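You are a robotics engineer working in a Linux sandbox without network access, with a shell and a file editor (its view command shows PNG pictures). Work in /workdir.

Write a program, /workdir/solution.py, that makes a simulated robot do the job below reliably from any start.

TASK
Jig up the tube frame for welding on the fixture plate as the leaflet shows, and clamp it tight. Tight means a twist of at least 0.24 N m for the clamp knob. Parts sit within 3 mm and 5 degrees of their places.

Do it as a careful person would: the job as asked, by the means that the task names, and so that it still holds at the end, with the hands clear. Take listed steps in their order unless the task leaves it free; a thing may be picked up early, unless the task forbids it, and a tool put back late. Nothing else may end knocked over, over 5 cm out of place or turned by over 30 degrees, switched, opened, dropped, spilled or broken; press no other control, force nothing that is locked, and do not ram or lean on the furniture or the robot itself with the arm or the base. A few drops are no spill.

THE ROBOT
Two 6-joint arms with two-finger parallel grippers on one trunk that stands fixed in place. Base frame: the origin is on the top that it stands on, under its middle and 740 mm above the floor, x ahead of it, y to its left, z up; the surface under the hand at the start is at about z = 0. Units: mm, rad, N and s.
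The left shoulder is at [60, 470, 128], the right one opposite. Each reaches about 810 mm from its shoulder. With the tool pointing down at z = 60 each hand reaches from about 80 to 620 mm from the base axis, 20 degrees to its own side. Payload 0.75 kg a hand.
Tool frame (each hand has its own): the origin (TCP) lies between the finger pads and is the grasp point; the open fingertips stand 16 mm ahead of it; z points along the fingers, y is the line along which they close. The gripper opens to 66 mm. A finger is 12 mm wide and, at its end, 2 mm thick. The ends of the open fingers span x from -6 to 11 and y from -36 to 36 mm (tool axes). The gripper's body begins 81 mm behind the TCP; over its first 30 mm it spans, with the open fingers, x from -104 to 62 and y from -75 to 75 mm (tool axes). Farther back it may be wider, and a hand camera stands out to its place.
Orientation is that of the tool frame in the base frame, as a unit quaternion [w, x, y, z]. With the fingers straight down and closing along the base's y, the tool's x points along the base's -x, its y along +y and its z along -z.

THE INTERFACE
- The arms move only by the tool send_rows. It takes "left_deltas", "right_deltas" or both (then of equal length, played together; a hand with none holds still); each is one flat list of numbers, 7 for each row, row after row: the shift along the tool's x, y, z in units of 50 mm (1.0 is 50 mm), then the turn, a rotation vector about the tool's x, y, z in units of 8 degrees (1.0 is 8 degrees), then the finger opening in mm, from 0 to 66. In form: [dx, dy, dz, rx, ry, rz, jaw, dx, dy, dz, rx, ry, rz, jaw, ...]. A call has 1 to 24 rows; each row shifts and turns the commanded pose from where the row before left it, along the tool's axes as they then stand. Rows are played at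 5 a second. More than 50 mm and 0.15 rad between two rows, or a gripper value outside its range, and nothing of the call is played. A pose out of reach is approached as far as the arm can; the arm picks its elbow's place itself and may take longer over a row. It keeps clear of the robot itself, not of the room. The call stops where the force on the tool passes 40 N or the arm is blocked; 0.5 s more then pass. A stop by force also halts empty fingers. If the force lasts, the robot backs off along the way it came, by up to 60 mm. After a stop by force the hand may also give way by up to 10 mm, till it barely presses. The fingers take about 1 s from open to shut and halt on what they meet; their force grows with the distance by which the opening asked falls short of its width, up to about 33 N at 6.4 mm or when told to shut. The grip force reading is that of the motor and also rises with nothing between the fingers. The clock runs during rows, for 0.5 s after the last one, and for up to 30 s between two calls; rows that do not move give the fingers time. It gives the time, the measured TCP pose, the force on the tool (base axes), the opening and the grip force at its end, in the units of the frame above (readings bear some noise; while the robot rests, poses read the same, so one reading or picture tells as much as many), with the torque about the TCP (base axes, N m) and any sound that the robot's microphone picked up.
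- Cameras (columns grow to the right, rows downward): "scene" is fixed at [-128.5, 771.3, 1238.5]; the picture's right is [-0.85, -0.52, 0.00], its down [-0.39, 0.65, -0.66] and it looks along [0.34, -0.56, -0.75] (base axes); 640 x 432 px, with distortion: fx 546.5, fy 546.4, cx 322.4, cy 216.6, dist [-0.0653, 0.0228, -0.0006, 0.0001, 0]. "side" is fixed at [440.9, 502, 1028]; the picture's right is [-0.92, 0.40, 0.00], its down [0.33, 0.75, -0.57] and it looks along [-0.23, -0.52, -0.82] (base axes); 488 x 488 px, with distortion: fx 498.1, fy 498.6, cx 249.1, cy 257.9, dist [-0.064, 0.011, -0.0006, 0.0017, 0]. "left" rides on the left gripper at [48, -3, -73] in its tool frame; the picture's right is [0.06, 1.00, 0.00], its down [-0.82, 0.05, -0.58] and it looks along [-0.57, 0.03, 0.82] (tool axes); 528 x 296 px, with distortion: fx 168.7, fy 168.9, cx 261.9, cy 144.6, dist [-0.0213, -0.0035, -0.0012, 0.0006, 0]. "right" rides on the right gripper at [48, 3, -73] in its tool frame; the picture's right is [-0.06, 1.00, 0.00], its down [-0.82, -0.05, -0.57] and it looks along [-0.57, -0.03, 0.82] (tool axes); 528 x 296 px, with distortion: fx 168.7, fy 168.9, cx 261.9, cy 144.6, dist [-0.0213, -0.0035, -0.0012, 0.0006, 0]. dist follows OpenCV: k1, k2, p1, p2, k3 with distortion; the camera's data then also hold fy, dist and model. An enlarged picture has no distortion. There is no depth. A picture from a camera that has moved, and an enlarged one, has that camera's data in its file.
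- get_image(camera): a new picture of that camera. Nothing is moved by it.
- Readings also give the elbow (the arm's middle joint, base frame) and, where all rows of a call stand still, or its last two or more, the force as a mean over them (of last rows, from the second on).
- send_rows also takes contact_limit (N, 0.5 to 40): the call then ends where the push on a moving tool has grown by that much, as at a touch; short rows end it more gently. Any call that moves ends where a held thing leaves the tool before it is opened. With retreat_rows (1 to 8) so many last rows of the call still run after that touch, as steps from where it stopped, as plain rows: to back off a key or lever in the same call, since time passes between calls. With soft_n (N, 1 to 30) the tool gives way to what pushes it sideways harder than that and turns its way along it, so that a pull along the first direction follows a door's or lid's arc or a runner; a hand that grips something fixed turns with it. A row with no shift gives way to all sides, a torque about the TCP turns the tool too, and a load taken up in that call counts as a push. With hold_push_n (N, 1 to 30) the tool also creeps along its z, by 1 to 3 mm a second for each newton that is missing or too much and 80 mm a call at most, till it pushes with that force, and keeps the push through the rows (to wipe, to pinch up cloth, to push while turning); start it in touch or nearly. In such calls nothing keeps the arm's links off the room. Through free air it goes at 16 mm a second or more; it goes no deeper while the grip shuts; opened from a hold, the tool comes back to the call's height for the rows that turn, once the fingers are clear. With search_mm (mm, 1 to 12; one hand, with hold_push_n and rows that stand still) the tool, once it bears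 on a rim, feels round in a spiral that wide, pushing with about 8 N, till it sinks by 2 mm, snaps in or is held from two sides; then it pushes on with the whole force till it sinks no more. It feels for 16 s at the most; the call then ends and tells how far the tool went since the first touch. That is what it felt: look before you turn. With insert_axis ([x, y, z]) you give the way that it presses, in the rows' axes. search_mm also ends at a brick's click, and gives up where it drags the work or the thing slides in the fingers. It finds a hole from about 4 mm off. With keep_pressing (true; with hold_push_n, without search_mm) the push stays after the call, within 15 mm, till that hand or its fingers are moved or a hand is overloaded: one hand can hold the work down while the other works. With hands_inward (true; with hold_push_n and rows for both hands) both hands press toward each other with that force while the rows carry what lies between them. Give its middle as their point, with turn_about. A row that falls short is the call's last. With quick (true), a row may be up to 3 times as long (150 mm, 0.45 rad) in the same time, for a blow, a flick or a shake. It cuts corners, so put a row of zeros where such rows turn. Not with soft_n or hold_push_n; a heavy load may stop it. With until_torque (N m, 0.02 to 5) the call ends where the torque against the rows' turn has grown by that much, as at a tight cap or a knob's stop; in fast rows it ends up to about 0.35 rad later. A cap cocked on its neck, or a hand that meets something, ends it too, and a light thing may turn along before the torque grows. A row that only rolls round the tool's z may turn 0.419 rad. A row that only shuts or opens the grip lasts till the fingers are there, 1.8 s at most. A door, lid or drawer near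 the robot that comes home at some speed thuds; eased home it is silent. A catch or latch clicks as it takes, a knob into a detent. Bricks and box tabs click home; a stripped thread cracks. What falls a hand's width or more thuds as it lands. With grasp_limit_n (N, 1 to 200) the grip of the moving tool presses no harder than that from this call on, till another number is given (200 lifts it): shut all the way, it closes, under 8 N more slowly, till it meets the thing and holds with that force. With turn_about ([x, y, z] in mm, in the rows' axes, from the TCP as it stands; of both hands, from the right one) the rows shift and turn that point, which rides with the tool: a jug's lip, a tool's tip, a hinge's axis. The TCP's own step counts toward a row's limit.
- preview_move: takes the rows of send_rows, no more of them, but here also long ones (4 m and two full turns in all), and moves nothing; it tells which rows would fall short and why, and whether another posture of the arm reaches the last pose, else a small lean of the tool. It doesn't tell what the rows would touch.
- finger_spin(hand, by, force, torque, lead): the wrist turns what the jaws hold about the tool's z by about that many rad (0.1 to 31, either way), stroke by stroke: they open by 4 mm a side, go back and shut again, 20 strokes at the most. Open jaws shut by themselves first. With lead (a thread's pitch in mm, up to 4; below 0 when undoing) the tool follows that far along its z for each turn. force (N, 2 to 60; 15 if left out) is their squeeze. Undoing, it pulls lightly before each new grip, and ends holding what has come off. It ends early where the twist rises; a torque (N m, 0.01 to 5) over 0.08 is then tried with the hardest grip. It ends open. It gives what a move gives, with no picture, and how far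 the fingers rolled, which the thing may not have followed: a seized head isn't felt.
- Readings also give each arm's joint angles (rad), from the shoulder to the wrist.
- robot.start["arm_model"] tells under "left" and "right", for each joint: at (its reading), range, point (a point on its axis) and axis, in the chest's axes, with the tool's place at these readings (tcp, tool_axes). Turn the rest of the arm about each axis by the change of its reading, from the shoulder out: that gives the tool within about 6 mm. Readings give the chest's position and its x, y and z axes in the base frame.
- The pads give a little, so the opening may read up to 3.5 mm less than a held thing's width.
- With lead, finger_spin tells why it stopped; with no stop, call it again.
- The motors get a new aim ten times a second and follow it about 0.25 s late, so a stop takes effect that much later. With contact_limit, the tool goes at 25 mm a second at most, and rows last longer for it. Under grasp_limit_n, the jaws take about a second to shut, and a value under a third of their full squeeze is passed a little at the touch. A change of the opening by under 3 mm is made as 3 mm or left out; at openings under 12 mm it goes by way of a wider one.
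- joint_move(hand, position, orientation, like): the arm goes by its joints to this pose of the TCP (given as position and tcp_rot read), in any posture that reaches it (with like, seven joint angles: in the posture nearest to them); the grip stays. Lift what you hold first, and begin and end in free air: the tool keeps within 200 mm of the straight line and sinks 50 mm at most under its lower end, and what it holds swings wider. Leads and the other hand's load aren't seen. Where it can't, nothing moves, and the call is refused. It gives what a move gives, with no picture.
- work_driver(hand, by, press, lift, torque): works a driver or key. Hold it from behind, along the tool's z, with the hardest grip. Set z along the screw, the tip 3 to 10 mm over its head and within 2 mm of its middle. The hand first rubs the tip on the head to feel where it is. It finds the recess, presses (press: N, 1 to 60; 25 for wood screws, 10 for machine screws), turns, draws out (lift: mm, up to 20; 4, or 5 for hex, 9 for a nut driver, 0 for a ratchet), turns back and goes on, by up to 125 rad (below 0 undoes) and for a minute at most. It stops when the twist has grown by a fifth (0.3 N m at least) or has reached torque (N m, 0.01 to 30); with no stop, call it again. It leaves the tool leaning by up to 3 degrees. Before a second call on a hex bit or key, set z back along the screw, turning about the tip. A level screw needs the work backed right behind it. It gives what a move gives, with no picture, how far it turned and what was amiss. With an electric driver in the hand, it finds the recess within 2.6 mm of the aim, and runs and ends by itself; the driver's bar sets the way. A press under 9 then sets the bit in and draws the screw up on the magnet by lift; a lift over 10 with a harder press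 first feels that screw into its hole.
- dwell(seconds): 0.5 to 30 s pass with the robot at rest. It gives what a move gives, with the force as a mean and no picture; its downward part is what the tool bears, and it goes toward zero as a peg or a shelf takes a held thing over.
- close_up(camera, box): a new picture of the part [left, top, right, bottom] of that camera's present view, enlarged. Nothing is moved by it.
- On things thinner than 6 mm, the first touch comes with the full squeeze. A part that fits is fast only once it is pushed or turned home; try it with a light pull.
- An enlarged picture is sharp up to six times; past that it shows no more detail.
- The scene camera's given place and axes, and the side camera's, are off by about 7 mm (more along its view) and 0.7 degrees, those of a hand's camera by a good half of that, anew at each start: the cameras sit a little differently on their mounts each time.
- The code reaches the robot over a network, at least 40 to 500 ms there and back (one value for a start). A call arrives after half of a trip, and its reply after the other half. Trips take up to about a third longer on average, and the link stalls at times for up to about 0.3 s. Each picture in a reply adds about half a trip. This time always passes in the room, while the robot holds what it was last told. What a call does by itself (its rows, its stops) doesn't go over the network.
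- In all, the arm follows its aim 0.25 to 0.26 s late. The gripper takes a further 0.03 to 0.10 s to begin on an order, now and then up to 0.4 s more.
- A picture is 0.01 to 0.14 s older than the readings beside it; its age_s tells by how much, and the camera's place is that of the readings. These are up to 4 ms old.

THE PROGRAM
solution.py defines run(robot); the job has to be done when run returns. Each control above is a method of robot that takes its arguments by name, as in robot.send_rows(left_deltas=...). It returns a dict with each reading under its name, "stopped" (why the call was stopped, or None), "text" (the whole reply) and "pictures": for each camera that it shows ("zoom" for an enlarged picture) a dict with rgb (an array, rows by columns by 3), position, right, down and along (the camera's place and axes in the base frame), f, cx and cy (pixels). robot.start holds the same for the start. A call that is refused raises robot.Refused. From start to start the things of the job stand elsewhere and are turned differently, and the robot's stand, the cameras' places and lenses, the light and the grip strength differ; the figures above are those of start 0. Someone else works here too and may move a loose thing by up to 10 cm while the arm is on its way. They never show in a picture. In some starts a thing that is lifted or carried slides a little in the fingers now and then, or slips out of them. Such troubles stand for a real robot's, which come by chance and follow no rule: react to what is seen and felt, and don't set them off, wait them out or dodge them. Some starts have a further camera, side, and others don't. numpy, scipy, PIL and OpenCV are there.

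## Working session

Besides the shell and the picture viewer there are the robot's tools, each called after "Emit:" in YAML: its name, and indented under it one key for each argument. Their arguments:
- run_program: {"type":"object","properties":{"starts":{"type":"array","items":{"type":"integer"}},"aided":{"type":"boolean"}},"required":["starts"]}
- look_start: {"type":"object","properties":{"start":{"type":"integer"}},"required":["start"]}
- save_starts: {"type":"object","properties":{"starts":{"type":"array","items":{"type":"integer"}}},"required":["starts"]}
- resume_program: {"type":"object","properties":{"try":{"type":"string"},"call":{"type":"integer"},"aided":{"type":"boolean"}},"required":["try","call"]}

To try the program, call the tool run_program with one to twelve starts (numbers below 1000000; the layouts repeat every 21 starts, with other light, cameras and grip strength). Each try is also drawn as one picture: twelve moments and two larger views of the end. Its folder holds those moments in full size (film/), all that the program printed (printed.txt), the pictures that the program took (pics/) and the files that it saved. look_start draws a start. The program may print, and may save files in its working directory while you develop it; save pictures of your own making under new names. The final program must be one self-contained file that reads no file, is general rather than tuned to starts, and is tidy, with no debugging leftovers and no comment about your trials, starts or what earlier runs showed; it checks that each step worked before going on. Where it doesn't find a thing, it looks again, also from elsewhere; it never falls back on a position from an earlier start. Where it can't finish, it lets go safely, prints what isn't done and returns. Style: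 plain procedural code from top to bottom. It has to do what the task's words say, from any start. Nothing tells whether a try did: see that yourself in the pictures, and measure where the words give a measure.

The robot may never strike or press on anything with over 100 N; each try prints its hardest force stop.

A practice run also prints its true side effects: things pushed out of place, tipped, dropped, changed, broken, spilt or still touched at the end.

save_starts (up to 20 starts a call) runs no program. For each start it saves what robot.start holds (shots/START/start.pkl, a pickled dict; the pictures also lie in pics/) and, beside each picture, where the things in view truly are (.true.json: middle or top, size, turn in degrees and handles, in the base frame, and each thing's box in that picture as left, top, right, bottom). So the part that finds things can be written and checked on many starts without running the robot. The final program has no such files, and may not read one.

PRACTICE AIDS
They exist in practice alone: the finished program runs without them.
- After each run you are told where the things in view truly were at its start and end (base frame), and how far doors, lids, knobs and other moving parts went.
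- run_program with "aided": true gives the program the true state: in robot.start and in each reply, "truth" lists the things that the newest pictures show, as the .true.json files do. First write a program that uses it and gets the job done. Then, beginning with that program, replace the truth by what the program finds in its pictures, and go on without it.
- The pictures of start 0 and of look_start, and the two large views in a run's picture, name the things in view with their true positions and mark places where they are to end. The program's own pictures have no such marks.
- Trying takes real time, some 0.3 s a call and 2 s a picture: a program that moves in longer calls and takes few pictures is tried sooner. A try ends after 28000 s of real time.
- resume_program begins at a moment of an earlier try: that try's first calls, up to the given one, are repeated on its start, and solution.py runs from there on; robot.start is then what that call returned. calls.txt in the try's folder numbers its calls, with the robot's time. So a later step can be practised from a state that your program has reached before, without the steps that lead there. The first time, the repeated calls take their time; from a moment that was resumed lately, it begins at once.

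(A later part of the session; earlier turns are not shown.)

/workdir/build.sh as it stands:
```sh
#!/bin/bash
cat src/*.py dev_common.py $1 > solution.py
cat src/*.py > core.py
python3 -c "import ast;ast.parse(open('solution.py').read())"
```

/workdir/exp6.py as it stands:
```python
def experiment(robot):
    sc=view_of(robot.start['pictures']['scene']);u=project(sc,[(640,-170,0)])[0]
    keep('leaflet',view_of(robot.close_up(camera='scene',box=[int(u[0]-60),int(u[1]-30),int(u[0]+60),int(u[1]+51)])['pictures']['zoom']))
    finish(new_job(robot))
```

```bash
cd /workdir && sed -n 330,620p src/f_hand.py; cat src/g_job.py
```

```text
    return look_at(arm, outline(part.kind, held_pose(arm)), 10)


def pick_up(job, arm, part, goal):
    """Take a part so that it can be set down at the goal. Gives the goal, turned to suit the grip."""
    take_turn(job, arm)
    arm.trim = np.eye(4)
    plan = plan_grasp(job, arm, part, goal)
    for _ in range(3):
        if plan is None:
            raise Trouble("there is no room to take the " + part.kind)
        job.trying = tool = part.pose @ plan[0]
        travel(job, arm, viewpoint(arm, part.kind, part.pose, plan[0]), max(plan[1], 44))
        if not examine(job, arm, part):
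            raise Trouble("the %s is not where it was" % part.kind)
        plan = plan_grasp(job, arm, part, goal, like=tool)
        if plan:
            break
        plan = plan_grasp(job, arm, part, goal)
    else:
        raise Trouble("the %s could not be measured" % part.kind)
    grasp, opening, end = plan
    job.astray, job.trying = part, part.pose @ grasp
    move(arm, shift(z=DEPTHS[part.kind] + 24) @ part.pose @ grasp, jaw=opening, rest=0)
    reach_down(arm, part.pose @ grasp, DEPTHS[part.kind] + 16)
    view = shut_on(arm, part, grasp)
    others, on_the_bench = without(job.loose, part), upright(part.pose) and part.pose[2, 3] < PLATE_TOP + 3
    if part.kind not in ROUND and on_the_bench and len(job.failed) < 2 and has_moved(view, part.kind, held_pose(arm), others):
        raise Trouble("the %s has been moved" % part.kind)
    job.loose, arm.held = others, part
    fit_grip(arm, view, lifted=False)
    move(arm, shift(z=LIFTS[part.kind]) @ where(arm), pace=6, rest=0)
    job.trying, job.failed = None, []
    if part.kind in ROUND:
        return end
    arm.grip = arm.grip @ inverse(end) @ goal
    return goal


LIFTS = {"stop": 20, "fence": 20, "long tube": 12, "short tube": 12, "strap": 12, "knob": 50}


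def fit_grip(arm, view, lifted=True):
    """Measure how the held part lies in the fingers, also where it has slid since it was lifted."""
    kind, start = arm.held.kind, held_pose(arm)
    others = [socket(kind, start)] * int(not lifted and upright(start))
    if kind == "knob":
        start = search_shift([view], kind, start, [turn(z=spin) for spin in range(-30, 30, 2)], others)
    pads = inverse(start) @ where(arm) @ shift(*PAD)
    spread = np.array([0.4 if kind == "long tube" else 1.2, 1, 0.5, 0.2, 0.3, 0.3])
    reaches = (2.5, 1.5, 1, 0.7, 0.6)
    fit = kept = slid = fit_pose([view], kind, start, spread, others, reaches, about=pads)
    if lifted:
        slides = [pads @ shift(x, 0, z) @ turn(y=pitch) @ inverse(pads) for x in np.arange(-6, 6.1, 1.5)
                  for z in np.arange(-4.5, 12.1, 1.5) for pitch in np.arange(-18, 18.1, 2 if kind == "stop" else 1)]
        slid = fit_pose([view], kind, search_shift([view], kind, start, slides, ()), spread * [4, 1, 8, 1, 20, 1], (),
                        reaches[1:], start, pads)
        fit = slid if slid.share > max(kept.share + 0.12, 0.7) else kept
    DEBUG("grip" if fit is kept else "SLID", kind, fit, [view], d6(inverse(pads) @ inverse(start) @ fit.pose @ pads), "/ %.2f %.2f" % (kept.share, slid.share))
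    arm.grip = inverse(where(arm)) @ fit.pose


# ---------------------------------------------------------------- passing from hand to hand

def meeting_places(job, grasps):
    """Poses in the air between the arms in which each can hold a part with its grasp, and draw back from it."""
    left, right = [-grasps[name][:3, 2] for name in ("left", "right")]
    up, across = [way / np.linalg.norm(way) for way in (left + right, left - right)]
    level = pose(np.array([np.cross(across, up), across, up]), 0)
    places = [shift(300, 0, 170) @ turn(z=yaw) @ turn(y=lean) @ level for yaw in (0, 20, -20, 40, -40) for lean in (0, 15, -15)]
    return (place for place in places if all(comfortable(getattr(job, name), place @ grasp @ shift(z=back))
                                             for name, grasp in grasps.items() for back in (0, -70)))


def hand_over(job, giver, taker, grasps):
    """Pass the held part to the other hand, which takes it with the first of these grasps that it can."""
    part = giver.held
    place, grasp = next(((place, grasp) for grasp in grasps
                         for place in meeting_places(job, {giver.name: inverse(giver.grip), taker.name: grasp})), (None, None))
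    if place is None:
        raise Trouble("the hands cannot meet")
    travel(job, giver, place @ inverse(giver.grip))
    part.pose = held_pose(giver)
    move(taker, part.pose @ grasp @ shift(z=-70), jaw=span(part.kind, grasp) + 24, rest=2)
    move(taker, part.pose @ grasp @ shift(z=-25), pace=12, rest=2)
    move(taker, part.pose @ grasp, pace=8, rest=2, learn=False)
    shut_on(taker, part, grasp)
    giver.held, taker.held = None, part
    play(giver, [giver.aim], jaw=giver.gap + 24)
    move(giver, where(giver) @ shift(z=-70), pace=12, rest=0)
    move(giver, HOME[giver.name])
    fit_grip(taker, look_at(taker, outline(part.kind, held_pose(taker)), 10))


def set_upright(job, part):
    """Take a toppled bar and pass it to the left hand and back, each time by a face that is nearer to its top."""
    go_home(job)
    face, lean = (face_of(part.kind, 90), 20) if toppled(part) == 180 else (np.eye(4), 40)
    pick_up(job, job.right, part, shift(z=30) @ part.pose)
    job.right.grip = job.right.grip @ turn(z=180 * (carry(inverse(job.right.grip), PAD)[0] > 0))
    hand_over(job, job.right, job.left, [face @ grasp_of(part.kind, *grip) for grip in ((-28, lean, 0), (28, -lean, 180))])
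    hand_over(job, job.left, job.right, [grasp_of(part.kind, *grip) for grip in ((-20, 26, 180), (20, -26, 0))])
    job.right.grip = job.right.grip @ turn(z=180 * (job.right.grip[0, 0] > 0))


# ---------------------------------------------------------------- setting down

def trim_to_plate(job, arm, part):
    """Correct what is left of the arm's error by the holes that the camera sees from here."""
    view = look(arm, (80, 0, 448, 206))
    others = job.placed + job.loose + [part]
    fit = fit_pose([view], "plate", job.plate.pose, np.array([1, 1, 0.7, 0.15, 0.15, 0.2]), others, (2, 1.5, 1, 0.7, 0.5))
    DEBUG("trim", "plate", fit, [view], d6(inverse(job.plate.pose) @ fit.pose))
    if fit.count > 25 and fit.share > 0.6:
        arm.trim = job.plate.pose @ inverse(fit.pose) @ arm.trim


def off_seat(arm, goal):
    """How far the ends of the held part's underside are from their places, in the goal's frame."""
    kind = arm.held.kind
    ends = np.array([(side * SIZES[kind][0] * (kind not in ROUND), 0, -HEIGHTS[kind]) for side in (-1, 1)])
    return carry(inverse(goal) @ held_pose(arm), ends) - ends


def bring(arm, goal, **options):
    """Bring the held part to a pose. Gives how far it stays above that."""
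    move(arm, goal @ inverse(arm.grip), rest=2, **options)
    DEBUG("bring", arm.held.kind, off_seat(arm, goal).ravel(), arm.push)
    return miss(where(arm), goal @ inverse(arm.grip))[2]


def wiggle(arm, goal):
    """Stir the held part under a light push. Gives how far it then stays above a pose."""
    middle = arm.aim
    pivot = shift(*held_pose(arm)[:3, 3])
    twist = 0 if arm.held.kind in ROUND else 0.6
    play(arm, [shift(radius * np.cos(k * np.pi / 3), radius * np.sin(k * np.pi / 3))
               @ pivot @ turn(z=twist * np.sin(k * np.pi / 2)) @ inverse(pivot) @ middle
               for radius in (2, 3.5) for k in range(6)] + [middle] * 2)
    DEBUG("wiggle", arm.held.kind, off_seat(arm, goal).ravel(), arm.push)
    return miss(where(arm), goal @ inverse(arm.grip))[2]


def way_in(job, step, goal):
    """The poses through which a part goes to its seat, from the last one in free air on."""
    end = shift(SIZES[step.kind][0], 0, -HEIGHTS[step.kind])
    poses = [goal @ shift(x, y, z) @ end @ turn(z=skew) @ turn(y=tilt) @ inverse(end) for x, y, z, tilt, skew in step.way]
    if step.kind == "knob":
        poses[:2] = [shift(*miss(strap_at(job, goal).pose, goal)[:2]) @ above for above in poses[:2]]
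    return poses


def strap_at(job, place):
    return min((part for part in job.placed if part.kind == "strap"), key=lambda part: np.linalg.norm(miss(part.pose, place)[:2]))


def line_up(job, arm, step, goal):
    """Hold a part over its place and measure it there against the plate, and a knob's strap as well."""
    bring(arm, shift(z=10) @ way_in(job, step, goal)[0], pace=15)
    trim_to_plate(job, arm, thing(step.kind, held_pose(arm)))
    view = look_at(arm, outline(step.kind, held_pose(arm)), 10)
    fit_grip(arm, view)
    if step.kind == "knob":
        strap = strap_at(job, goal)
        fit = fit_pose([view], "strap", strap.pose, np.array([2, 2, 0.1, 0.01, 0.01, 1]), [thing("knob", held_pose(arm))])
        DEBUG("strap", "knob", fit, [view], d6(inverse(strap.pose) @ fit.pose))
        strap.pose = fit.pose if fit.count > 25 else strap.pose


def goes_in(arm, hover, *stages):
    """Lead the held part through the stages of its way in. Gives whether it got to the last."""
    kind = arm.held.kind
    for again in range(3):
        if again:
            bring(arm, shift(z=12) @ hover, pace=15, learn=False)
        bring(arm, hover, pace=5)
        if np.abs(off_seat(arm, hover)[:, :2] * [0.5 if kind in TUBES else 1, 1]).max() < 1.1:
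            break
    doubt = 1.5 if kind in TUBES else 0
    return all(bring(arm, stage, pace=4, learn=False) < room or kind != "knob" and wiggle(arm, stage) < room + doubt
               for stage, room in zip(stages, [2.5] * (len(stages) - 1) + [PUSH + 2]))


def seat(job, arm, step, goal):
    """Carry the held part to its place on the plate and push it home."""
    travel(job, arm, within_reach(arm, shift(z=28) @ way_in(job, step, goal)[0] @ inverse(arm.grip)))
    for aside in ((0, 0), (0, 0), (0, 0), (0, 1), (0, -1), (1, 0), (-1, 0), (0, 0)):
        try:
            line_up(job, arm, step, goal)
            if goes_in(arm, *[shift(*aside) @ stage for stage in way_in(job, step, goal)]):
                return
        except Trouble:
            if not arm.held:
                raise
        lift_off(arm)
    raise Trouble("the %s does not go into its place" % step.kind)


def lift_off(arm):
    """Draw the hand up out of whatever has stopped it."""
    try:
        move(arm, within_reach(arm, shift(z=HEIGHTS[arm.held.kind] if arm.held else 35) @ where(arm)), pace=10, learn=False)
    finally:
        anchor(arm)


def let_go(job, arm):
    """Take the push off, open the fingers and draw them up."""
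    kind, arm.held = arm.held.kind, None
    start, width = where(arm), span(kind, inverse(arm.grip))
    play(arm, steps_to(arm.aim, command_for(arm, arm.angles, 0), 40))
    play(arm, [arm.aim], jaw=min(room_for_fingers(job, width, start)[1], width + 14))
    move(arm, shift(z=DEPTHS[kind] + 16) @ start, pace=8, rest=0)


def measure(job, arm, kind, place):
    """Fit a part that is expected at this place on the plate."""
    view = look_at(arm, outline(kind, place), 12)
    others = [other for other in job.placed if np.linalg.norm(miss(other.pose, place)[:3]) > 10] + [socket(kind, place)]
    if kind == "knob":
        moves = [shift(z=z) @ level for level in level_moves(2, 2, range(0, 60, 6)) for z in (-2, -1, 0)]
    else:
        moves = level_moves(15 if kind == "strap" else 6, 6, (-2, -1, 0, 1, 2))
    spread = np.array([2, 2, 0.2 if kind in TUBES else 2, 1, 1, 0.01 if kind == "stop" else 3])
    fit = fit_pose([view], kind, search_shift([view], kind, place, moves, others), spread, others)
    DEBUG("measure", kind, fit, [view], d6(inverse(place) @ fit.pose), carry(inverse(job.plate.pose), fit.pose[:3, 3]))
    return fit


def in_place(kind, place, goal):
    """Whether a measured pose is that of a part in its seat."""
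    off = np.abs(carry(inverse(goal), place[:3, 3]))
    level = place[2, 2] > np.cos(np.radians(6)) and abs(place[2, 0]) * SIZES[kind][0] < 3.5
    square = kind in ROUND or abs(wrap(heading(place) - heading(goal), 180)) < 3.5
    return level and square and (off < ([4.5, 2.3, 4.5] if kind in TUBES else 3)).all()


def sits(job, arm, part, goal, grasp):
    """Look from above a grasp whether a part lies in its place, and keep its measured pose."""
    arm.trim = np.eye(4)
    travel(job, arm, viewpoint(arm, part.kind, goal, grasp), max(arm.jaw, 44))
    trim_to_plate(job, arm, thing(part.kind, goal))
    fit = measure(job, arm, part.kind, goal)
    part.pose = shift(*fit.pose[:2, 3], goal[2, 3]) @ turn(z=heading(fit.pose))
    return fit.share > (0.5 if part.kind == "knob" else 0.65) and in_place(part.kind, fit.pose, goal)


# ---------------------------------------------------------------- tightening

KNOB_SEATED = 61.7
TIGHT = 0.42
STROKE = 2.75


def roll(arm, by, step, **options):
    """Turn the wrist alone, by so many rad in steps. Gives whether a rising twist ended it."""
    count = int(np.ceil(abs(by) / step))
    aims = [arm.aim @ turn(z=np.degrees(by * (k + 1) / count)) for k in range(count)]
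    return bool(play(arm, aims + aims[-1:] * 3, **options)["stopped"])


def tighten(job, arm, knob):
    """Screw a knob down stroke by stroke, until its collar is on the strap and it takes the full twist."""
    x, y = knob.pose[:2, 3] - arm.points[0][:2]
    tool = hand_pose(knob.pose[:3, 3] + [0, 0, 1.5], np.degrees(np.arctan2(y, x)))
    travel(job, arm, shift(z=30) @ tool, 50)
    reach_down(arm, tool, 18)
    try:
        for _ in range(14):
            roll(arm, -STROKE - arm.angles[5], 0.41)
            knob.pose = shift(*measure(job, arm, "knob", knob.pose).pose[:3, 3])
            play(arm, [shift(z=np.clip(1.5 - miss(where(arm), knob.pose)[2], -3, 3)) @ arm.aim] * 2)
            play(arm, [arm.aim], jaw=0)
            firm = knob.pose[2, 3] < PLATE_TOP + KNOB_SEATED + 2.5
            if roll(arm, 2 * STROKE - 1, 0.1 if firm else 0.4, until_torque=0.15):
                while arm.twist < TIGHT and arm.angles[5] < STROKE:
                    roll(arm, 0.06 if arm.twist > 0.15 else 0.15, 0.15)
                    DEBUG("twist", "knob", float(arm.angles[5]), "%.2f" % arm.twist, arm.gap)
            tight = arm.twist >= TIGHT
            play(arm, [arm.aim], jaw=50)
            if tight and firm:
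                knob.tight = True
                return
        raise Trouble("the knob does not get tight")
    finally:
        play(arm, [arm.aim], jaw=50)
        play(arm, [shift(z=lift) @ arm.aim for lift in (15, 30, 45)])
        roll(arm, -arm.angles[5] or 0.01, 0.41)
        anchor(arm)


# ---------------------------------------------------------------- the job

PUSH = 2.5
MISHAPS = 12


def straight_down(*heights):
    return [(0, 0, z, 0, 0) for z in heights + (-PUSH,)]


# The ways into the seats. Each row gives the place of the part's leading end along, across and above its seat (mm),
# then the part's tilt and turn about that end (degrees). A tube passes one obstacle at a time and leans on it to
# gain room for the next; a knob first goes through the hole of its strap.
PINNED, LAID_ON, SCREWED = straight_down(16.5, 9, 2), straight_down(2.5), straight_down(37, 31.5, 22, 12, 3)
BETWEEN_FENCES = [(-4, -2, 19, 8, 0), (-4, -2, 10, 8, 0), (-4, -0.3, 10, 8, -1.2), (-4, -0.3, 2, 8, -1.2),
                  (3, 0.5, 2, 8, 0.8), (2.5, 0.5, 1, 0, 0.8), (0, 0, -PUSH, 0, 0)]
AT_FENCE = [(-3, 2.5, 28, 6, 0), (-3, 2.5, 16, 6, 0), (2, 2.5, 16, 6, 0), (1.5, 2.5, 14, 0, 0), (0, 2.5, 6, 0, 0),
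            (0, -2.5, 2, 0, 0), (0, -2, -PUSH, 0, 0)]
BETWEEN_STOPS = [(-3, 2.2, 28, 6, 2), (-3, 2.2, 16, 6, 2), (2, 2.2, 16, 6, 2), (1.5, 2.2, 14, 0, 2), (0, 0, 6, 0, 0),
                 (0, 0, -PUSH, 0, 0)]

# The leaflet's steps: each part with the place of its top on the plate, its turn and its way in.
STEPS = [SimpleNamespace(kind=kind, place=shift(x, y, z) @ turn(z=yaw), way=way) for kind, x, y, z, yaw, way in [
    ("stop", 100, 75, 20, 0, PINNED), ("stop", -100, 75, 20, 0, PINNED), ("stop", -50, 25, 20, 0, PINNED),
    ("stop", 50, -25, 20, 0, PINNED), ("stop", 100, -75, 20, 0, PINNED), ("stop", -100, -75, 20, 0, PINNED),
    ("fence", 0, 125, 13, 0, PINNED), ("fence", 0, -125, 13, 0, PINNED),
    ("long tube", 75, 0, 25, -90, BETWEEN_FENCES), ("long tube", -75, 0, 25, 90, BETWEEN_FENCES),
    ("short tube", 0, -100, 25, 0, AT_FENCE), ("short tube", 0, 0, 25, 0, BETWEEN_STOPS),
    ("short tube", 0, 100, 25, 180, AT_FENCE),
    ("strap", 0, 75, 35, 0, LAID_ON), ("strap", 0, -75, 35, 0, LAID_ON),
    ("knob", 0, 75, 68, 0, SCREWED), ("knob", 0, -75, 68, 0, SCREWED)]]


def rest_places(job, part, steep=False):
    """Poses in which a part can be laid down, the roomiest first: a stop between the holes of the plate, anything
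    else on the bench between the arms. A round part that is let go steep, head down, tips onto its side."""
    kind, others, places = part.kind, without(job.loose + job.placed, part), []
    if kind == "stop":
        spots = carry(job.plate.pose, list(itertools.product(range(-75, 76, 50), range(-100, 101, 50), [0])))
    else:
        spots, others = list(itertools.product(range(190, 421, 20), range(-20, 141, 10), [0])), others + job.fixed
    rests = [shift(z=HEIGHTS[kind]) @ turn(z=yaw) for yaw in {"stop": [0], "knob": []}.get(kind, [0, 25, -25])]
    if kind in ROUND:
        tilt, height = (115, LYING[kind][1] + 2) if steep else LYING[kind]
        rests = rests * (not steep) + [posed(kind, (0, 0, height), yaw, tilt) for yaw in (0, 180, 90, -90)]
    for (x, y, z), rest in itertools.product(spots, rests):
        room = room_among(others, carry(shift(x, y) @ rest, part_points(kind)) * [1, 1, 0] + [0, 0, z + 8])
        if room > 4:
            cost = 0.02 * np.hypot(x - 260, 3 * y) + 2 * abs(rest[1, 0]) - min(room, 50 if kind in ROUND else 18)
            places.append((cost, shift(x, y, z) @ rest))
    unlike = []
    for _, place in sorted(places, key=lambda pair: pair[0]):
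        if all(np.abs((place - other)[:3] * [99, 99, 99, 1]).max() > 35 for other in unlike):
            unlike.append(place)
    return unlike[:20]


def lay_down(job, arm, place):
    part = arm.held
    travel(job, arm, shift(z=25) @ place @ inverse(arm.grip))
    bring(arm, shift(z=5) @ place, pace=10)
    bring(arm, shift(z=-3) @ place, pace=4, learn=False)
    part.pose = shift(*miss(held_pose(arm), place)[:2]) @ place
    let_go(job, arm)
    job.loose.append(part)
    job.astray = None


def lay_out(job, part, goal):
    """Move a part to a place on the bench from which the right arm can take it to its goal. Gives whether there was a way."""
    go_home(job)
    later = SimpleNamespace(**{**vars(job), "loose": without(job.loose, part)})
    arms = sorted((job.right, job.left), key=lambda arm: abs(arm.points[0][1] - part.pose[1, 3]))
    for steep in (False, True) if part.pose[2, 2] < -0.5 else (False,):
        for place, arm in itertools.product(rest_places(job, part, steep), arms):
            if plan_grasp(job, arm, part, place) and (steep or plan_grasp(later, job.right, thing(part.kind, place), goal)):
                lay_down(job, arm, pick_up(job, arm, part, place))
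                return True
    return False


def put_aside(job, arm):
    """Lay down what a hand holds: on a free place of the bench, or else on what lies under it."""
    spin = np.degrees(np.arctan2(arm.grip[1, 0], arm.grip[1, 1]))
    for rest, end in itertools.product(rest_places(job, arm.held), (spin, spin + 180)):
        tool = rest @ turn(z=end) @ inverse(arm.grip)
        if comfortable(arm, tool) and room_for_fingers(job, span(arm.held.kind, inverse(arm.grip)), tool)[0] > 0:
            return lay_down(job, arm, rest @ turn(z=end))
    try:
        play(arm, steps_to(arm.aim, shift(z=-outline(arm.held.kind, held_pose(arm))[:, 2].min()) @ arm.aim, 5), contact_limit=8)
    except Trouble:
        anchor(arm)
    if arm.held:
        arm.held.pose = held_pose(arm)
        let_go(job, arm)


def free_hands(job):
    """After a mishap, get both hands empty and clear of everything."""
    for arm in sorted((job.right, job.left), key=lambda arm: bool(arm.held)):
        if not arm.held and arm.jaw < arm.gap - 5:
            play(arm, [arm.aim], jaw=min(OPEN, arm.gap + 10))
            move(arm, within_reach(arm, where(arm) @ shift(z=-30)), pace=10, learn=False)
        if where(arm)[2, 3] < 140:
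            lift_off(arm)
        anchor(arm)
        if arm.held:
            put_aside(job, arm)


def locate(job, kind, goal):
    """The part to use next: one that has gone astray or lies on its side comes before any other."""
    job.astray = job.astray or next((part for part in job.loose if part.kind == kind and not upright(part.pose)), None)
    near = (job.astray.pose if job.astray else goal)[:3, 3]
    return not job.astray and find(job, kind, near) or hunt(job, kind, near)


def ready_to_take(job, part, goal):
    """Whether the right arm can take a part straight to its goal. A tube is gripped true only when it lies on the bench."""
    take_turn(job, job.right)
    return (part.kind not in TUBES or upright(part.pose) and part.pose[2, 3] < 31) and plan_grasp(job, job.right, part, goal)


def fetch(job, part, goal):
    """Get a part into the right hand so that it can be seated; one that is hemmed in waits until its like are gone.
    Gives the part and its goal, turned to suit the grip."""
    kind = part.kind
    if toppled(part):
        set_upright(job, part)
        return part, goal
    for _ in range(4):
        if ready_to_take(job, part, goal):
            return part, pick_up(job, job.right, part, goal)
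        if lay_out(job, part, goal):
            part = part if upright(part.pose) else locate(job, kind, goal)
        else:
            spare = [other for other in without(job.loose, part) if other.kind == kind and upright(other.pose)]
            if not spare:
                break
            part, job.astray = spare[0], None
    job.astray = part
    raise Trouble("there is no way to take the " + kind)


def put_in_place(job, step):
    """Fetch a part, seat it and see that it sits."""
    arm, kind, goal = job.right, step.kind, job.plate.pose @ step.place
    anchor(arm)
    part = locate(job, kind, goal)
    if in_place(kind, part.pose, goal):
        job.loose = without(job.loose, part)
    else:
        part, end = fetch(job, part, goal)
        seat(job, arm, step, end)
        part.pose, grasp = end, inverse(arm.grip)
        DEBUG("seated", kind, d6(inverse(end) @ held_pose(arm)))
        let_go(job, arm)
        if not sits(job, arm, part, end, grasp):
            raise Trouble("the %s does not sit" % kind)
    part.step, part.tight, job.astray = step, False, None
    job.placed.append(part)


def inspect(job):
    """See that the tubes and straps that lie unclamped on top are still in their places."""
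    take_turn(job, job.right)
    kinds = ("strap",) if any(part.kind == "strap" for part in job.placed) else TUBES
    held_by_knobs = [strap_at(job, part.pose) for part in job.placed if part.kind == "knob"]
    for part in [part for part in job.placed if part.kind in kinds and all(part is not strap for strap in held_by_knobs)]:
        goal = job.plate.pose @ part.step.place
        if not sits(job, job.right, part, goal, grasp_of(part.kind, 0, 0, 180 * (abs(heading(goal)) > 135))):
            job.placed, job.astray = without(job.placed, part), part
            raise Trouble("a %s has shifted" % part.kind)
    job.shaken = False


def set_up(job):
    """Calibrate both arms on the plate and take stock of the bench."""
    move(job.left, HOME["left"])
    job.plate = job.plate or find_plate(job.right)
    job.fixed = [job.plate]
    for arm in (job.right, job.left):
        take_turn(job, arm)
        calibrate(arm, job.plate)
        if arm is job.right:
            arm.wall = find_wall(arm)
        for name, point, yaw in STRIPS[:6]:
            view = name == arm.name and survey(job, arm, point, yaw)
            if view:
                note(job, view, np.array(point), 330)
    job.fixed += rack_under(job.loose)
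    job.ready = True


def steps_left(job):
    return [step for step in STEPS if all(part.step is not step for part in job.placed)]


def slack_knobs(job):
    return [part for part in job.placed if part.kind == "knob" and not part.tight]


def work(job):
    """Do all that is left of the job."""
    free_hands(job)
    if not job.ready:
        set_up(job)
    while steps_left(job) or slack_knobs(job):
        if job.shaken and not job.astray:
            inspect(job)
        if slack_knobs(job):
            tighten(job, job.right, slack_knobs(job)[0])
        else:
            put_in_place(job, steps_left(job)[0])


def finish(job):
    """Work on after each mishap; in the end take the hands away and say what is left undone."""
    for _ in range(MISHAPS):
        try:
            work(job)
            break
        except Exception as trouble:
            print("Mishap: %s." % trouble)
            ON_TROUBLE(job, trouble)
            job.shaken = job.shaken or bool(job.astray)
            job.failed, job.trying = [] if job.trying is None else job.failed + [job.trying], None
    for _ in range(3):
        try:
            free_hands(job)
            go_home(job)
            break
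        except Exception as trouble:
            print("Mishap while leaving: %s." % trouble)
    undone = ["place a " + step.kind for step in steps_left(job)] + ["tighten a knob" for _ in slack_knobs(job)]
    print("Not done: %s." % ", ".join(undone) if undone else "The frame is jigged up and clamped.")


def new_job(robot):
    return SimpleNamespace(left=make_arm(robot, "left"), right=make_arm(robot, "right"), plate=None,
                           fixed=[], loose=[], placed=[], astray=None, trying=None, failed=[], shaken=False, ready=False)
```

```bash
cd /workdir && cp -r src src_053 && ./build.sh exp6.py
```

```text
(no output)
```

Emit:
run_program:
  starts: [36,50,52,45,40,48,47]

```text
start 36: the program ran to its end; ended at 1272 s after 696 calls; force stops 0; side effects: none; picture: runs/054_start36/film.png
truly, at the start (base frame, mm): round stop middle [375.0, -418.0, 23.0], turned -94.0 degrees; round stop middle [371.0, -475.0, 23.0], turned -94.0 degrees; round stop middle [366.0, -532.0, 23.0], turned -94.0 degrees; round stop middle [430.0, -422.0, 23.0], turned -94.0 degrees; round stop middle [426.0, -479.0, 23.0], turned -94.0 degrees; round stop middle [421.0, -536.0, 23.0], turned -94.0 degrees; fence bar middle [255.0, -409.0, 20.0], turned -94.0 degrees; fence bar middle [251.0, -466.0, 20.0], turned -94.0 degrees; long tube middle [278.0, -4.0, 13.0], turned 7.0 degrees; long tube middle [280.0, 61.0, 13.0], turned -1.0 degrees; short tube middle [222.0, 121.0, 13.0], turned 1.0 degrees; short tube middle [389.0, 133.0, 13.0], turned 27.0 degrees; short tube middle [169.0, 176.0, 13.0], turned 2.0 degrees; clamp strap middle [475.0, -49.0, 5.0], turned -81.0 degrees; clamp strap middle [495.0, -296.0, 5.0], turned -89.0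 degrees; clamp knob middle [201.0, -526.0, 41.0], turned -94.0 degrees
truly, at the end (base frame, mm): round stop middle [400.0, -124.0, 35.0], turned -98.0 degrees; round stop middle [250.0, -175.0, 35.0], turned -96.0 degrees; round stop middle [401.0, -274.0, 35.0], turned -101.0 degrees; round stop middle [200.0, -125.0, 35.0], turned -96.0 degrees; round stop middle [350.0, -225.0, 35.0], turned -94.0 degrees; round stop middle [200.0, -275.0, 35.0], turned -95.0 degrees; fence bar middle [300.0, -75.0, 32.0], turned -90.0 degrees; fence bar middle [300.0, -325.0, 32.0], turned -90.0 degrees; long tube middle [376.0, -199.0, 45.0], turned 90.0 degrees; long tube middle [225.0, -200.0, 45.0], turned -90.0 degrees; short tube middle [302.0, -301.0, 45.0], turned 0.0 degrees; short tube middle [301.0, -199.0, 45.0], turned 0.0 degrees; short tube middle [302.0, -99.0, 45.0], turned 0.0 degrees; clamp strap middle [301.0, -126.0, 62.0], turned 0.0 degrees; clamp strap middle [301.0, -275.0, 62.0], turned -180.0 degrees; clamp knob middle [300.0, -125.0, 60.0], turned -91.0 degrees
Mishap: the fingers missed the strap.
The frame is jigged up and clamped.

start 50: the program ran to its end; ended at 1032 s after 717 calls; force stops 0; side effects: none; picture: runs/054_start50/film.png
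truly, at the start (base frame, mm): round stop middle [385.0, -423.0, 23.0], turned -93.0 degrees; round stop middle [382.0, -480.0, 23.0], turned -93.0 degrees; round stop middle [380.0, -536.0, 23.0], turned -93.0 degrees; round stop middle [440.0, -425.0, 23.0], turned -93.0 degrees; round stop middle [437.0, -482.0, 23.0], turned -93.0 degrees; round stop middle [434.0, -539.0, 23.0], turned -93.0 degrees; fence bar middle [265.0, -417.0, 20.0], turned -93.0 degrees; fence bar middle [262.0, -474.0, 20.0], turned -93.0 degrees; long tube middle [187.0, -11.0, 13.0], turned 6.0 degrees; long tube middle [242.0, 45.0, 13.0], turned -2.0 degrees; short tube middle [197.0, 115.0, 13.0], turned 5.0 degrees; short tube middle [403.0, 121.0, 13.0], turned -26.0 degrees; short tube middle [320.0, 211.0, 13.0], turned -8.0 degrees; clamp strap middle [459.0, -52.0, 5.0], turned -82.0 degrees; clamp strap middle [468.0, -264.0, 5.0], turned -84.0 degrees; clamp knob middle [214.0, -535.0, 41.0], turned -93.0 degrees
truly, at the end (base frame, mm): round stop middle [400.0, -125.0, 35.0], turned -93.0 degrees; round stop middle [250.0, -175.0, 35.0], turned -95.0 degrees; round stop middle [400.0, -275.0, 35.0], turned -95.0 degrees; round stop middle [200.0, -125.0, 35.0], turned -93.0 degrees; round stop middle [350.0, -225.0, 35.0], turned -94.0 degrees; round stop middle [200.0, -275.0, 35.0], turned -93.0 degrees; fence bar middle [300.0, -75.0, 32.0], turned -90.0 degrees; fence bar middle [300.0, -325.0, 32.0], turned -90.0 degrees; long tube middle [224.0, -200.0, 45.0], turned 90.0 degrees; long tube middle [376.0, -199.0, 45.0], turned -90.0 degrees; short tube middle [300.0, -300.0, 45.0], turned 0.0 degrees; short tube middle [301.0, -100.0, 45.0], turned 0.0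 degrees; short tube middle [302.0, -201.0, 45.0], turned 0.0 degrees; clamp strap middle [300.0, -124.0, 62.0], turned -180.0 degrees; clamp strap middle [300.0, -275.0, 62.0], turned 180.0 degrees; clamp knob middle [300.0, -275.0, 60.0], turned -90.0 degrees
Mishap: the fingers missed the short tube.
Mishap: the knob does not sit.
The frame is jigged up and clamped.

start 52: the program ran to its end; ended at 2064 s after 1101 calls; force stops 0; side effects: none; picture: runs/054_start52/film.png
truly, at the start (base frame, mm): round stop middle [384.0, -410.0, 23.0], turned -95.0 degrees; round stop middle [379.0, -466.0, 23.0], turned -95.0 degrees; round stop middle [374.0, -523.0, 23.0], turned -95.0 degrees; round stop middle [438.0, -414.0, 23.0], turned -95.0 degrees; round stop middle [434.0, -471.0, 23.0], turned -95.0 degrees; round stop middle [429.0, -528.0, 23.0], turned -95.0 degrees; fence bar middle [264.0, -399.0, 20.0], turned -95.0 degrees; fence bar middle [259.0, -456.0, 20.0], turned -95.0 degrees; long tube middle [320.0, 8.0, 13.0], turned -1.0 degrees; long tube middle [279.0, 55.0, 13.0], turned 1.0 degrees; short tube middle [233.0, 101.0, 13.0], turned -1.0 degrees; short tube middle [416.0, 132.0, 13.0], turned 12.0 degrees; short tube middle [148.0, 147.0, 13.0], turned 4.0 degrees; clamp strap middle [487.0, -30.0, 5.0], turned -84.0 degrees; clamp strap middle [464.0, -224.0, 5.0], turned -106.0 degrees; clamp knob middle [209.0, -515.0, 41.0], turned -95.0 degrees
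truly, at the end (base frame, mm): round stop middle [400.0, -125.0, 35.0], turned -94.0 degrees; round stop middle [250.0, -175.0, 35.0], turned -94.0 degrees; round stop middle [400.0, -275.0, 35.0], turned -101.0 degrees; round stop middle [200.0, -125.0, 35.0], turned -94.0 degrees; round stop middle [350.0, -225.0, 35.0], turned -97.0 degrees; round stop middle [200.0, -275.0, 35.0], turned -94.0 degrees; fence bar middle [300.0, -325.0, 32.0], turned -90.0 degrees; fence bar middle [300.0, -75.0, 32.0], turned -90.0 degrees; long tube middle [376.0, -199.0, 45.0], turned -90.0 degrees; long tube middle [224.0, -199.0, 45.0], turned 90.0 degrees; short tube middle [302.0, -296.0, 45.0], turned 0.0 degrees; short tube middle [301.0, -200.0, 45.0], turned 0.0 degrees; short tube middle [300.0, -99.0, 45.0], turned 0.0 degrees; clamp strap middle [299.0, -275.0, 62.0], turned 0.0 degrees; clamp strap middle [300.0, -124.0, 62.0], turned 0.0 degrees; clamp knob middle [300.0, -275.0, 60.0], turned -24.0 degrees
15 found
Mishap: no knob was found.
Mishap: the knob does not sit.
Mishap: the knob does not go into its place.
Mishap: a strap has shifted.
The frame is jigged up and clamped.

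start 45: the program ran to its end; ended at 1216 s after 766 calls; force stops 0; side effects: none; picture: runs/054_start45/film.png
truly, at the start (base frame, mm): round stop middle [374.0, -400.0, 23.0], turned -88.0 degrees; round stop middle [376.0, -457.0, 23.0], turned -88.0 degrees; round stop middle [377.0, -514.0, 23.0], turned -88.0 degrees; round stop middle [429.0, -398.0, 23.0], turned -88.0 degrees; round stop middle [431.0, -455.0, 23.0], turned -88.0 degrees; round stop middle [432.0, -512.0, 23.0], turned -88.0 degrees; fence bar middle [254.0, -403.0, 20.0], turned -88.0 degrees; fence bar middle [256.0, -460.0, 20.0], turned -88.0 degrees; long tube middle [289.0, -3.0, 13.0], turned 1.0 degrees; long tube middle [286.0, 58.0, 13.0], turned -3.0 degrees; short tube middle [207.0, 113.0, 13.0], turned 3.0 degrees; short tube middle [408.0, 136.0, 13.0], turned 22.0 degrees; short tube middle [276.0, 206.0, 13.0], turned 3.0 degrees; clamp strap middle [444.0, -21.0, 5.0], turned -94.0 degrees; clamp strap middle [479.0, -271.0, 5.0], turned -92.0 degrees; clamp knob middle [212.0, -524.0, 41.0], turned -88.0 degrees
truly, at the end (base frame, mm): round stop middle [200.0, -125.0, 35.0], turned -88.0 degrees; round stop middle [250.0, -175.0, 35.0], turned -87.0 degrees; round stop middle [200.0, -275.0, 35.0], turned -88.0 degrees; round stop middle [400.0, -125.0, 35.0], turned -88.0 degrees; round stop middle [350.0, -225.0, 35.0], turned -88.0 degrees; round stop middle [400.0, -275.0, 35.0], turned -90.0 degrees; fence bar middle [300.0, -75.0, 32.0], turned -90.0 degrees; fence bar middle [300.0, -325.0, 32.0], turned -90.0 degrees; long tube middle [376.0, -199.0, 45.0], turned 90.0 degrees; long tube middle [225.0, -199.0, 45.0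], turned -89.0 degrees; short tube middle [302.0, -301.0, 45.0], turned 0.0 degrees; short tube middle [301.0, -200.0, 45.0], turned 0.0 degrees; short tube middle [302.0, -99.0, 45.0], turned 0.0 degrees; clamp strap middle [300.0, -124.0, 62.0], turned 0.0 degrees; clamp strap middle [299.0, -276.0, 62.0], turned 180.0 degrees; clamp knob middle [300.0, -125.0, 60.0], turned -82.0 degrees
15 found
Mishap: something is in the way of the fingers.
The frame is jigged up and clamped.

start 40: the program ran to its end; ended at 979 s after 682 calls; force stops 0; side effects: none; picture: runs/054_start40/film.png
truly, at the start (base frame, mm): round stop middle [377.0, -400.0, 23.0], turned -87.0 degrees; round stop middle [379.0, -457.0, 23.0], turned -87.0 degrees; round stop middle [382.0, -514.0, 23.0], turned -87.0 degrees; round stop middle [432.0, -398.0, 23.0], turned -87.0 degrees; round stop middle [434.0, -455.0, 23.0], turned -87.0 degrees; round stop middle [437.0, -512.0, 23.0], turned -87.0 degrees; fence bar middle [257.0, -406.0, 20.0], turned -87.0 degrees; fence bar middle [260.0, -463.0, 20.0], turned -87.0 degrees; long tube middle [295.0, -5.0, 13.0], turned 0.0 degrees; long tube middle [270.0, 49.0, 13.0], turned 6.0 degrees; short tube middle [232.0, 111.0, 13.0], turned -8.0 degrees; short tube middle [454.0, 138.0, 13.0], turned 27.0 degrees; short tube middle [342.0, 213.0, 13.0], turned 4.0 degrees; clamp strap middle [456.0, -24.0, 5.0], turned -87.0 degrees; clamp strap middle [474.0, -214.0, 5.0], turned -90.0 degrees; clamp knob middle [217.0, -528.0, 41.0], turned -87.0 degrees
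truly, at the end (base frame, mm): round stop middle [200.0, -125.0, 35.0], turned -88.0 degrees; round stop middle [250.0, -175.0, 35.0], turned -88.0 degrees; round stop middle [200.0, -275.0, 35.0], turned -88.0 degrees; round stop middle [400.0, -125.0, 35.0], turned -88.0 degrees; round stop middle [350.0, -225.0, 35.0], turned -88.0 degrees; round stop middle [400.0, -275.0, 35.0], turned -88.0 degrees; fence bar middle [300.0, -75.0, 32.0], turned -90.0 degrees; fence bar middle [300.0, -325.0, 32.0], turned -90.0 degrees; long tube middle [376.0, -199.0, 45.0], turned 90.0 degrees; long tube middle [224.0, -199.0, 45.0], turned 90.0 degrees; short tube middle [300.0, -300.0, 45.0], turned 0.0 degrees; short tube middle [301.0, -199.0, 45.0], turned 0.0 degrees; short tube middle [302.0, -99.0, 45.0], turned 0.0 degrees; clamp strap middle [299.0, -275.0, 62.0], turned 0.0 degrees; clamp strap middle [300.0, -126.0, 62.0], turned -180.0 degrees; clamp knob middle [300.0, -125.0, 60.0], turned -83.0 degrees
16 found
The frame is jigged up and clamped.

start 48: the program ran to its end; ended at 1143 s after 688 calls; force stops 0; side effects: none; picture: runs/054_start48/film.png
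truly, at the start (base frame, mm): round stop middle [424.0, -433.0, 23.0], turned -90.0 degrees; round stop middle [424.0, -490.0, 23.0], turned -90.0 degrees; round stop middle [424.0, -547.0, 23.0], turned -90.0 degrees; round stop middle [479.0, -433.0, 23.0], turned -90.0 degrees; round stop middle [479.0, -490.0, 23.0], turned -90.0 degrees; round stop middle [479.0, -547.0, 23.0], turned -90.0 degrees; fence bar middle [304.0, -434.0, 20.0], turned -90.0 degrees; fence bar middle [304.0, -491.0, 20.0], turned -90.0 degrees; long tube middle [309.0, 0.0, 13.0], turned -4.0 degrees; long tube middle [309.0, 54.0, 13.0], turned 0.0 degrees; short tube middle [228.0, 104.0, 13.0], turned -4.0 degrees; short tube middle [421.0, 134.0, 13.0], turned -2.0 degrees; short tube middle [160.0, 172.0, 13.0], turned 1.0 degrees; clamp strap middle [452.0, -44.0, 5.0], turned -89.0 degrees; clamp strap middle [471.0, -238.0, 5.0], turned -79.0 degrees; clamp knob middle [259.0, -554.0, 41.0], turned -90.0 degrees
truly, at the end (base frame, mm): round stop middle [400.0, -125.0, 35.0], turned -89.0 degrees; round stop middle [350.0, -225.0, 35.0], turned -88.0 degrees; round stop middle [400.0, -275.0, 35.0], turned -89.0 degrees; round stop middle [200.0, -125.0, 35.0], turned -89.0 degrees; round stop middle [250.0, -175.0, 35.0], turned -89.0 degrees; round stop middle [200.0, -275.0, 35.0], turned -89.0 degrees; fence bar middle [300.0, -75.0, 32.0], turned -90.0 degrees; fence bar middle [300.0, -325.0, 32.0], turned -90.0 degrees; long tube middle [376.0, -201.0, 45.0], turned -90.0 degrees; long tube middle [225.0, -199.0, 45.0], turned 90.0 degrees; short tube middle [302.0, -99.0, 45.0], turned 0.0 degrees; short tube middle [301.0, -301.0, 45.0], turned 0.0 degrees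; short tube middle [300.0, -199.0, 45.0], turned 0.0 degrees; clamp strap middle [300.0, -125.0, 62.0], turned 0.0 degrees; clamp strap middle [300.0, -275.0, 62.0], turned 180.0 degrees; clamp knob middle [300.0, -125.0, 60.0], turned -116.0 degrees
Mishap: the stop is not where it was.
Mishap: the stop is not where it was.
The frame is jigged up and clamped.

start 47: the program ran to its end; ended at 1236 s after 831 calls; force stops 0; side effects: none; picture: runs/054_start47/film.png
truly, at the start (base frame, mm): round stop middle [409.0, -419.0, 23.0], turned -88.0 degrees; round stop middle [411.0, -476.0, 23.0], turned -88.0 degrees; round stop middle [412.0, -533.0, 23.0], turned -88.0 degrees; round stop middle [464.0, -417.0, 23.0], turned -88.0 degrees; round stop middle [466.0, -474.0, 23.0], turned -88.0 degrees; round stop middle [467.0, -531.0, 23.0], turned -88.0 degrees; fence bar middle [289.0, -423.0, 20.0], turned -88.0 degrees; fence bar middle [291.0, -480.0, 20.0], turned -88.0 degrees; long tube middle [288.0, -15.0, 13.0], turned 1.0 degrees; long tube middle [278.0, 48.0, 13.0], turned 7.0 degrees; short tube middle [192.0, 114.0, 13.0], turned -5.0 degrees; short tube middle [505.0, 80.0, 13.0], turned 3.0 degrees; short tube middle [346.0, 169.0, 13.0], turned 6.0 degrees; clamp strap middle [438.0, -48.0, 5.0], turned -88.0 degrees; clamp strap middle [473.0, -240.0, 5.0], turned -100.0 degrees; clamp knob middle [248.0, -545.0, 41.0], turned -88.0 degrees
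truly, at the end (base frame, mm): round stop middle [400.0, -125.0, 35.0], turned -89.0 degrees; round stop middle [250.0, -175.0, 35.0], turned -88.0 degrees; round stop middle [400.0, -275.0, 35.0], turned -88.0 degrees; round stop middle [200.0, -125.0, 35.0], turned -88.0 degrees; round stop middle [350.0, -225.0, 35.0], turned -91.0 degrees; round stop middle [200.0, -275.0, 35.0], turned -89.0 degrees; fence bar middle [300.0, -75.0, 32.0], turned -90.0 degrees; fence bar middle [300.0, -325.0, 32.0], turned -90.0 degrees; long tube middle [376.0, -199.0, 45.0], turned 90.0 degrees; long tube middle [224.0, -199.0, 45.0], turned 90.0 degrees; short tube middle [301.0, -99.0, 45.0], turned 0.0 degrees; short tube middle [301.0, -300.0, 45.0], turned 0.0 degrees; short tube middle [300.0, -200.0, 45.0], turned 0.0 degrees; clamp strap middle [300.0, -276.0, 62.0], turned 0.0 degrees; clamp strap middle [300.0, -124.0, 62.0], turned -180.0 degrees; clamp knob middle [300.0, -275.0, 60.0], turned -110.0 degrees
Mishap: the short tube slipped out of the fingers.
Mishap: the knob does not go into its place.
Mishap: a strap has shifted.
The frame is jigged up and clamped.
```

```bash
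cd /workdir; grep -nE "STATE|FAIL|TROUBLE" runs/054_start52/notes.txt | cut -c1-170 | tail -32; echo; awk '/STATE 10 /,/STATE 11 /' runs/054_start52/notes.txt | cut -c1-150
```

```text
5:23 STATE 0 call 50
22:41 STATE 1 call 76
41:57 STATE 2 call 103
57:75 STATE 3 call 129
73:91 STATE 4 call 153
89:107 STATE 5 call 177
105:124 STATE 6 call 202
126:143 STATE 7 call 233
147:161 STATE 8 call 262
166:182 STATE 9 call 292
185:202 STATE 10 call 321
211:249 STATE 11 call 390
234:283 STATE 12 call 435
285:336 STATE 13 call 508
307:355 STATE 14 call 538
323:373 STATE 15 call 565
355:453 STATE 16 call 680
360:494 FAIL knob no knob was found call 761
361:494 STATE 50 call 761
392:547 FAIL knob the knob does not sit call 857
393:547 STATE 51 call 857
472:594 FAIL knob the knob does not go into its place call 939
473:594 STATE 52 call 939
482:601 FAIL knob a strap has shifted call 953
483:601 STATE 53 call 953

202 STATE 10 call 321
202 anchor from [-1.0 2.1 -6.8 -13.0 13.2 1.2]
202 anchor to [-0.7 0.3 -7.0 -15.9 16.0 2.4]
214 examine short tube sh0.82 n187 #102
218 grasp short tube [1.6 -0.1 -1.8 -0.1 -0.1 -0.3] 24.3 pitch 0 yaw 0
218 grip short tube sh0.72 n65 #103 [-0.4 0.9 0.4 0.0 0.2 -0.0] / 0.72 0.72
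221 bring short tube [-0.4 1.5 -1.0 -0.4 1.2 -1.2] 3.0
222 bring short tube [0.3 -0.2 2.7 0.3 -0.0 2.9] 9.9
227 examine short tube sh0.91 n188 #105
233 grasp short tube [1.2 -0.1 -2.9 -0.0 -0.1 -0.3] 24.3 pitch 0 yaw -1
233 grip short tube sh0.66 n61 #106 [-0.3 -0.7 0.1 0.0 0.0 0.0] / 0.66 0.66
236 bring short tube [1.8 0.8 -1.4 1.8 1.0 -2.0] 3.3
236 trim plate sh1.00 n58 #107 [0.1 -0.2 0.0 -0.0 -0.0 0.0]
236 grip short tube sh0.72 n66 #108 [0.7 -0.7 -0.1 0.0 0.1 -0.4] / 0.72 0.77
237 bring short tube [-0.5 0.2 0.1 -0.6 0.8 -0.8] 2.5
238 bring short tube [0.8 -1.0 0.8 0.8 -1.8 0.3] 3.5
239 bring short tube [-1.3 0.8 0.1 -1.3 0.2 -1.1] 1.1
240 bring short tube [0.4 1.7 3.6 0.4 1.2 4.1] 7.6
241 wiggle short tube [-0.8 -0.2 1.8 -0.8 -0.2 2.1] 0.3
242 bring short tube [0.1 1.3 2.4 0.1 0.8 2.6] 6.7
243 wiggle short tube [-1.1 -0.0 -1.5 -1.1 0.1 -1.8] 4.4
244 bring short tube [-0.1 1.2 2.2 -0.1 2.1 2.1] 1.3
245 bring short tube [0.5 1.1 2.8 0.5 1.4 3.0] 12.3
245 seated short tube [0.5 -0.9 0.4 0.4 -0.1 0.2]
249 trim plate sh0.99 n148 #109 [0.1 -0.4 -0.2 -0.1 -0.0 -0.0]
249 measure short tube sh0.99 n81 #110 [1.6 -1.0 0.1 -0.1 0.2 -0.0] [1.6 -101.0 25.1]
249 STATE 11 call 390
```

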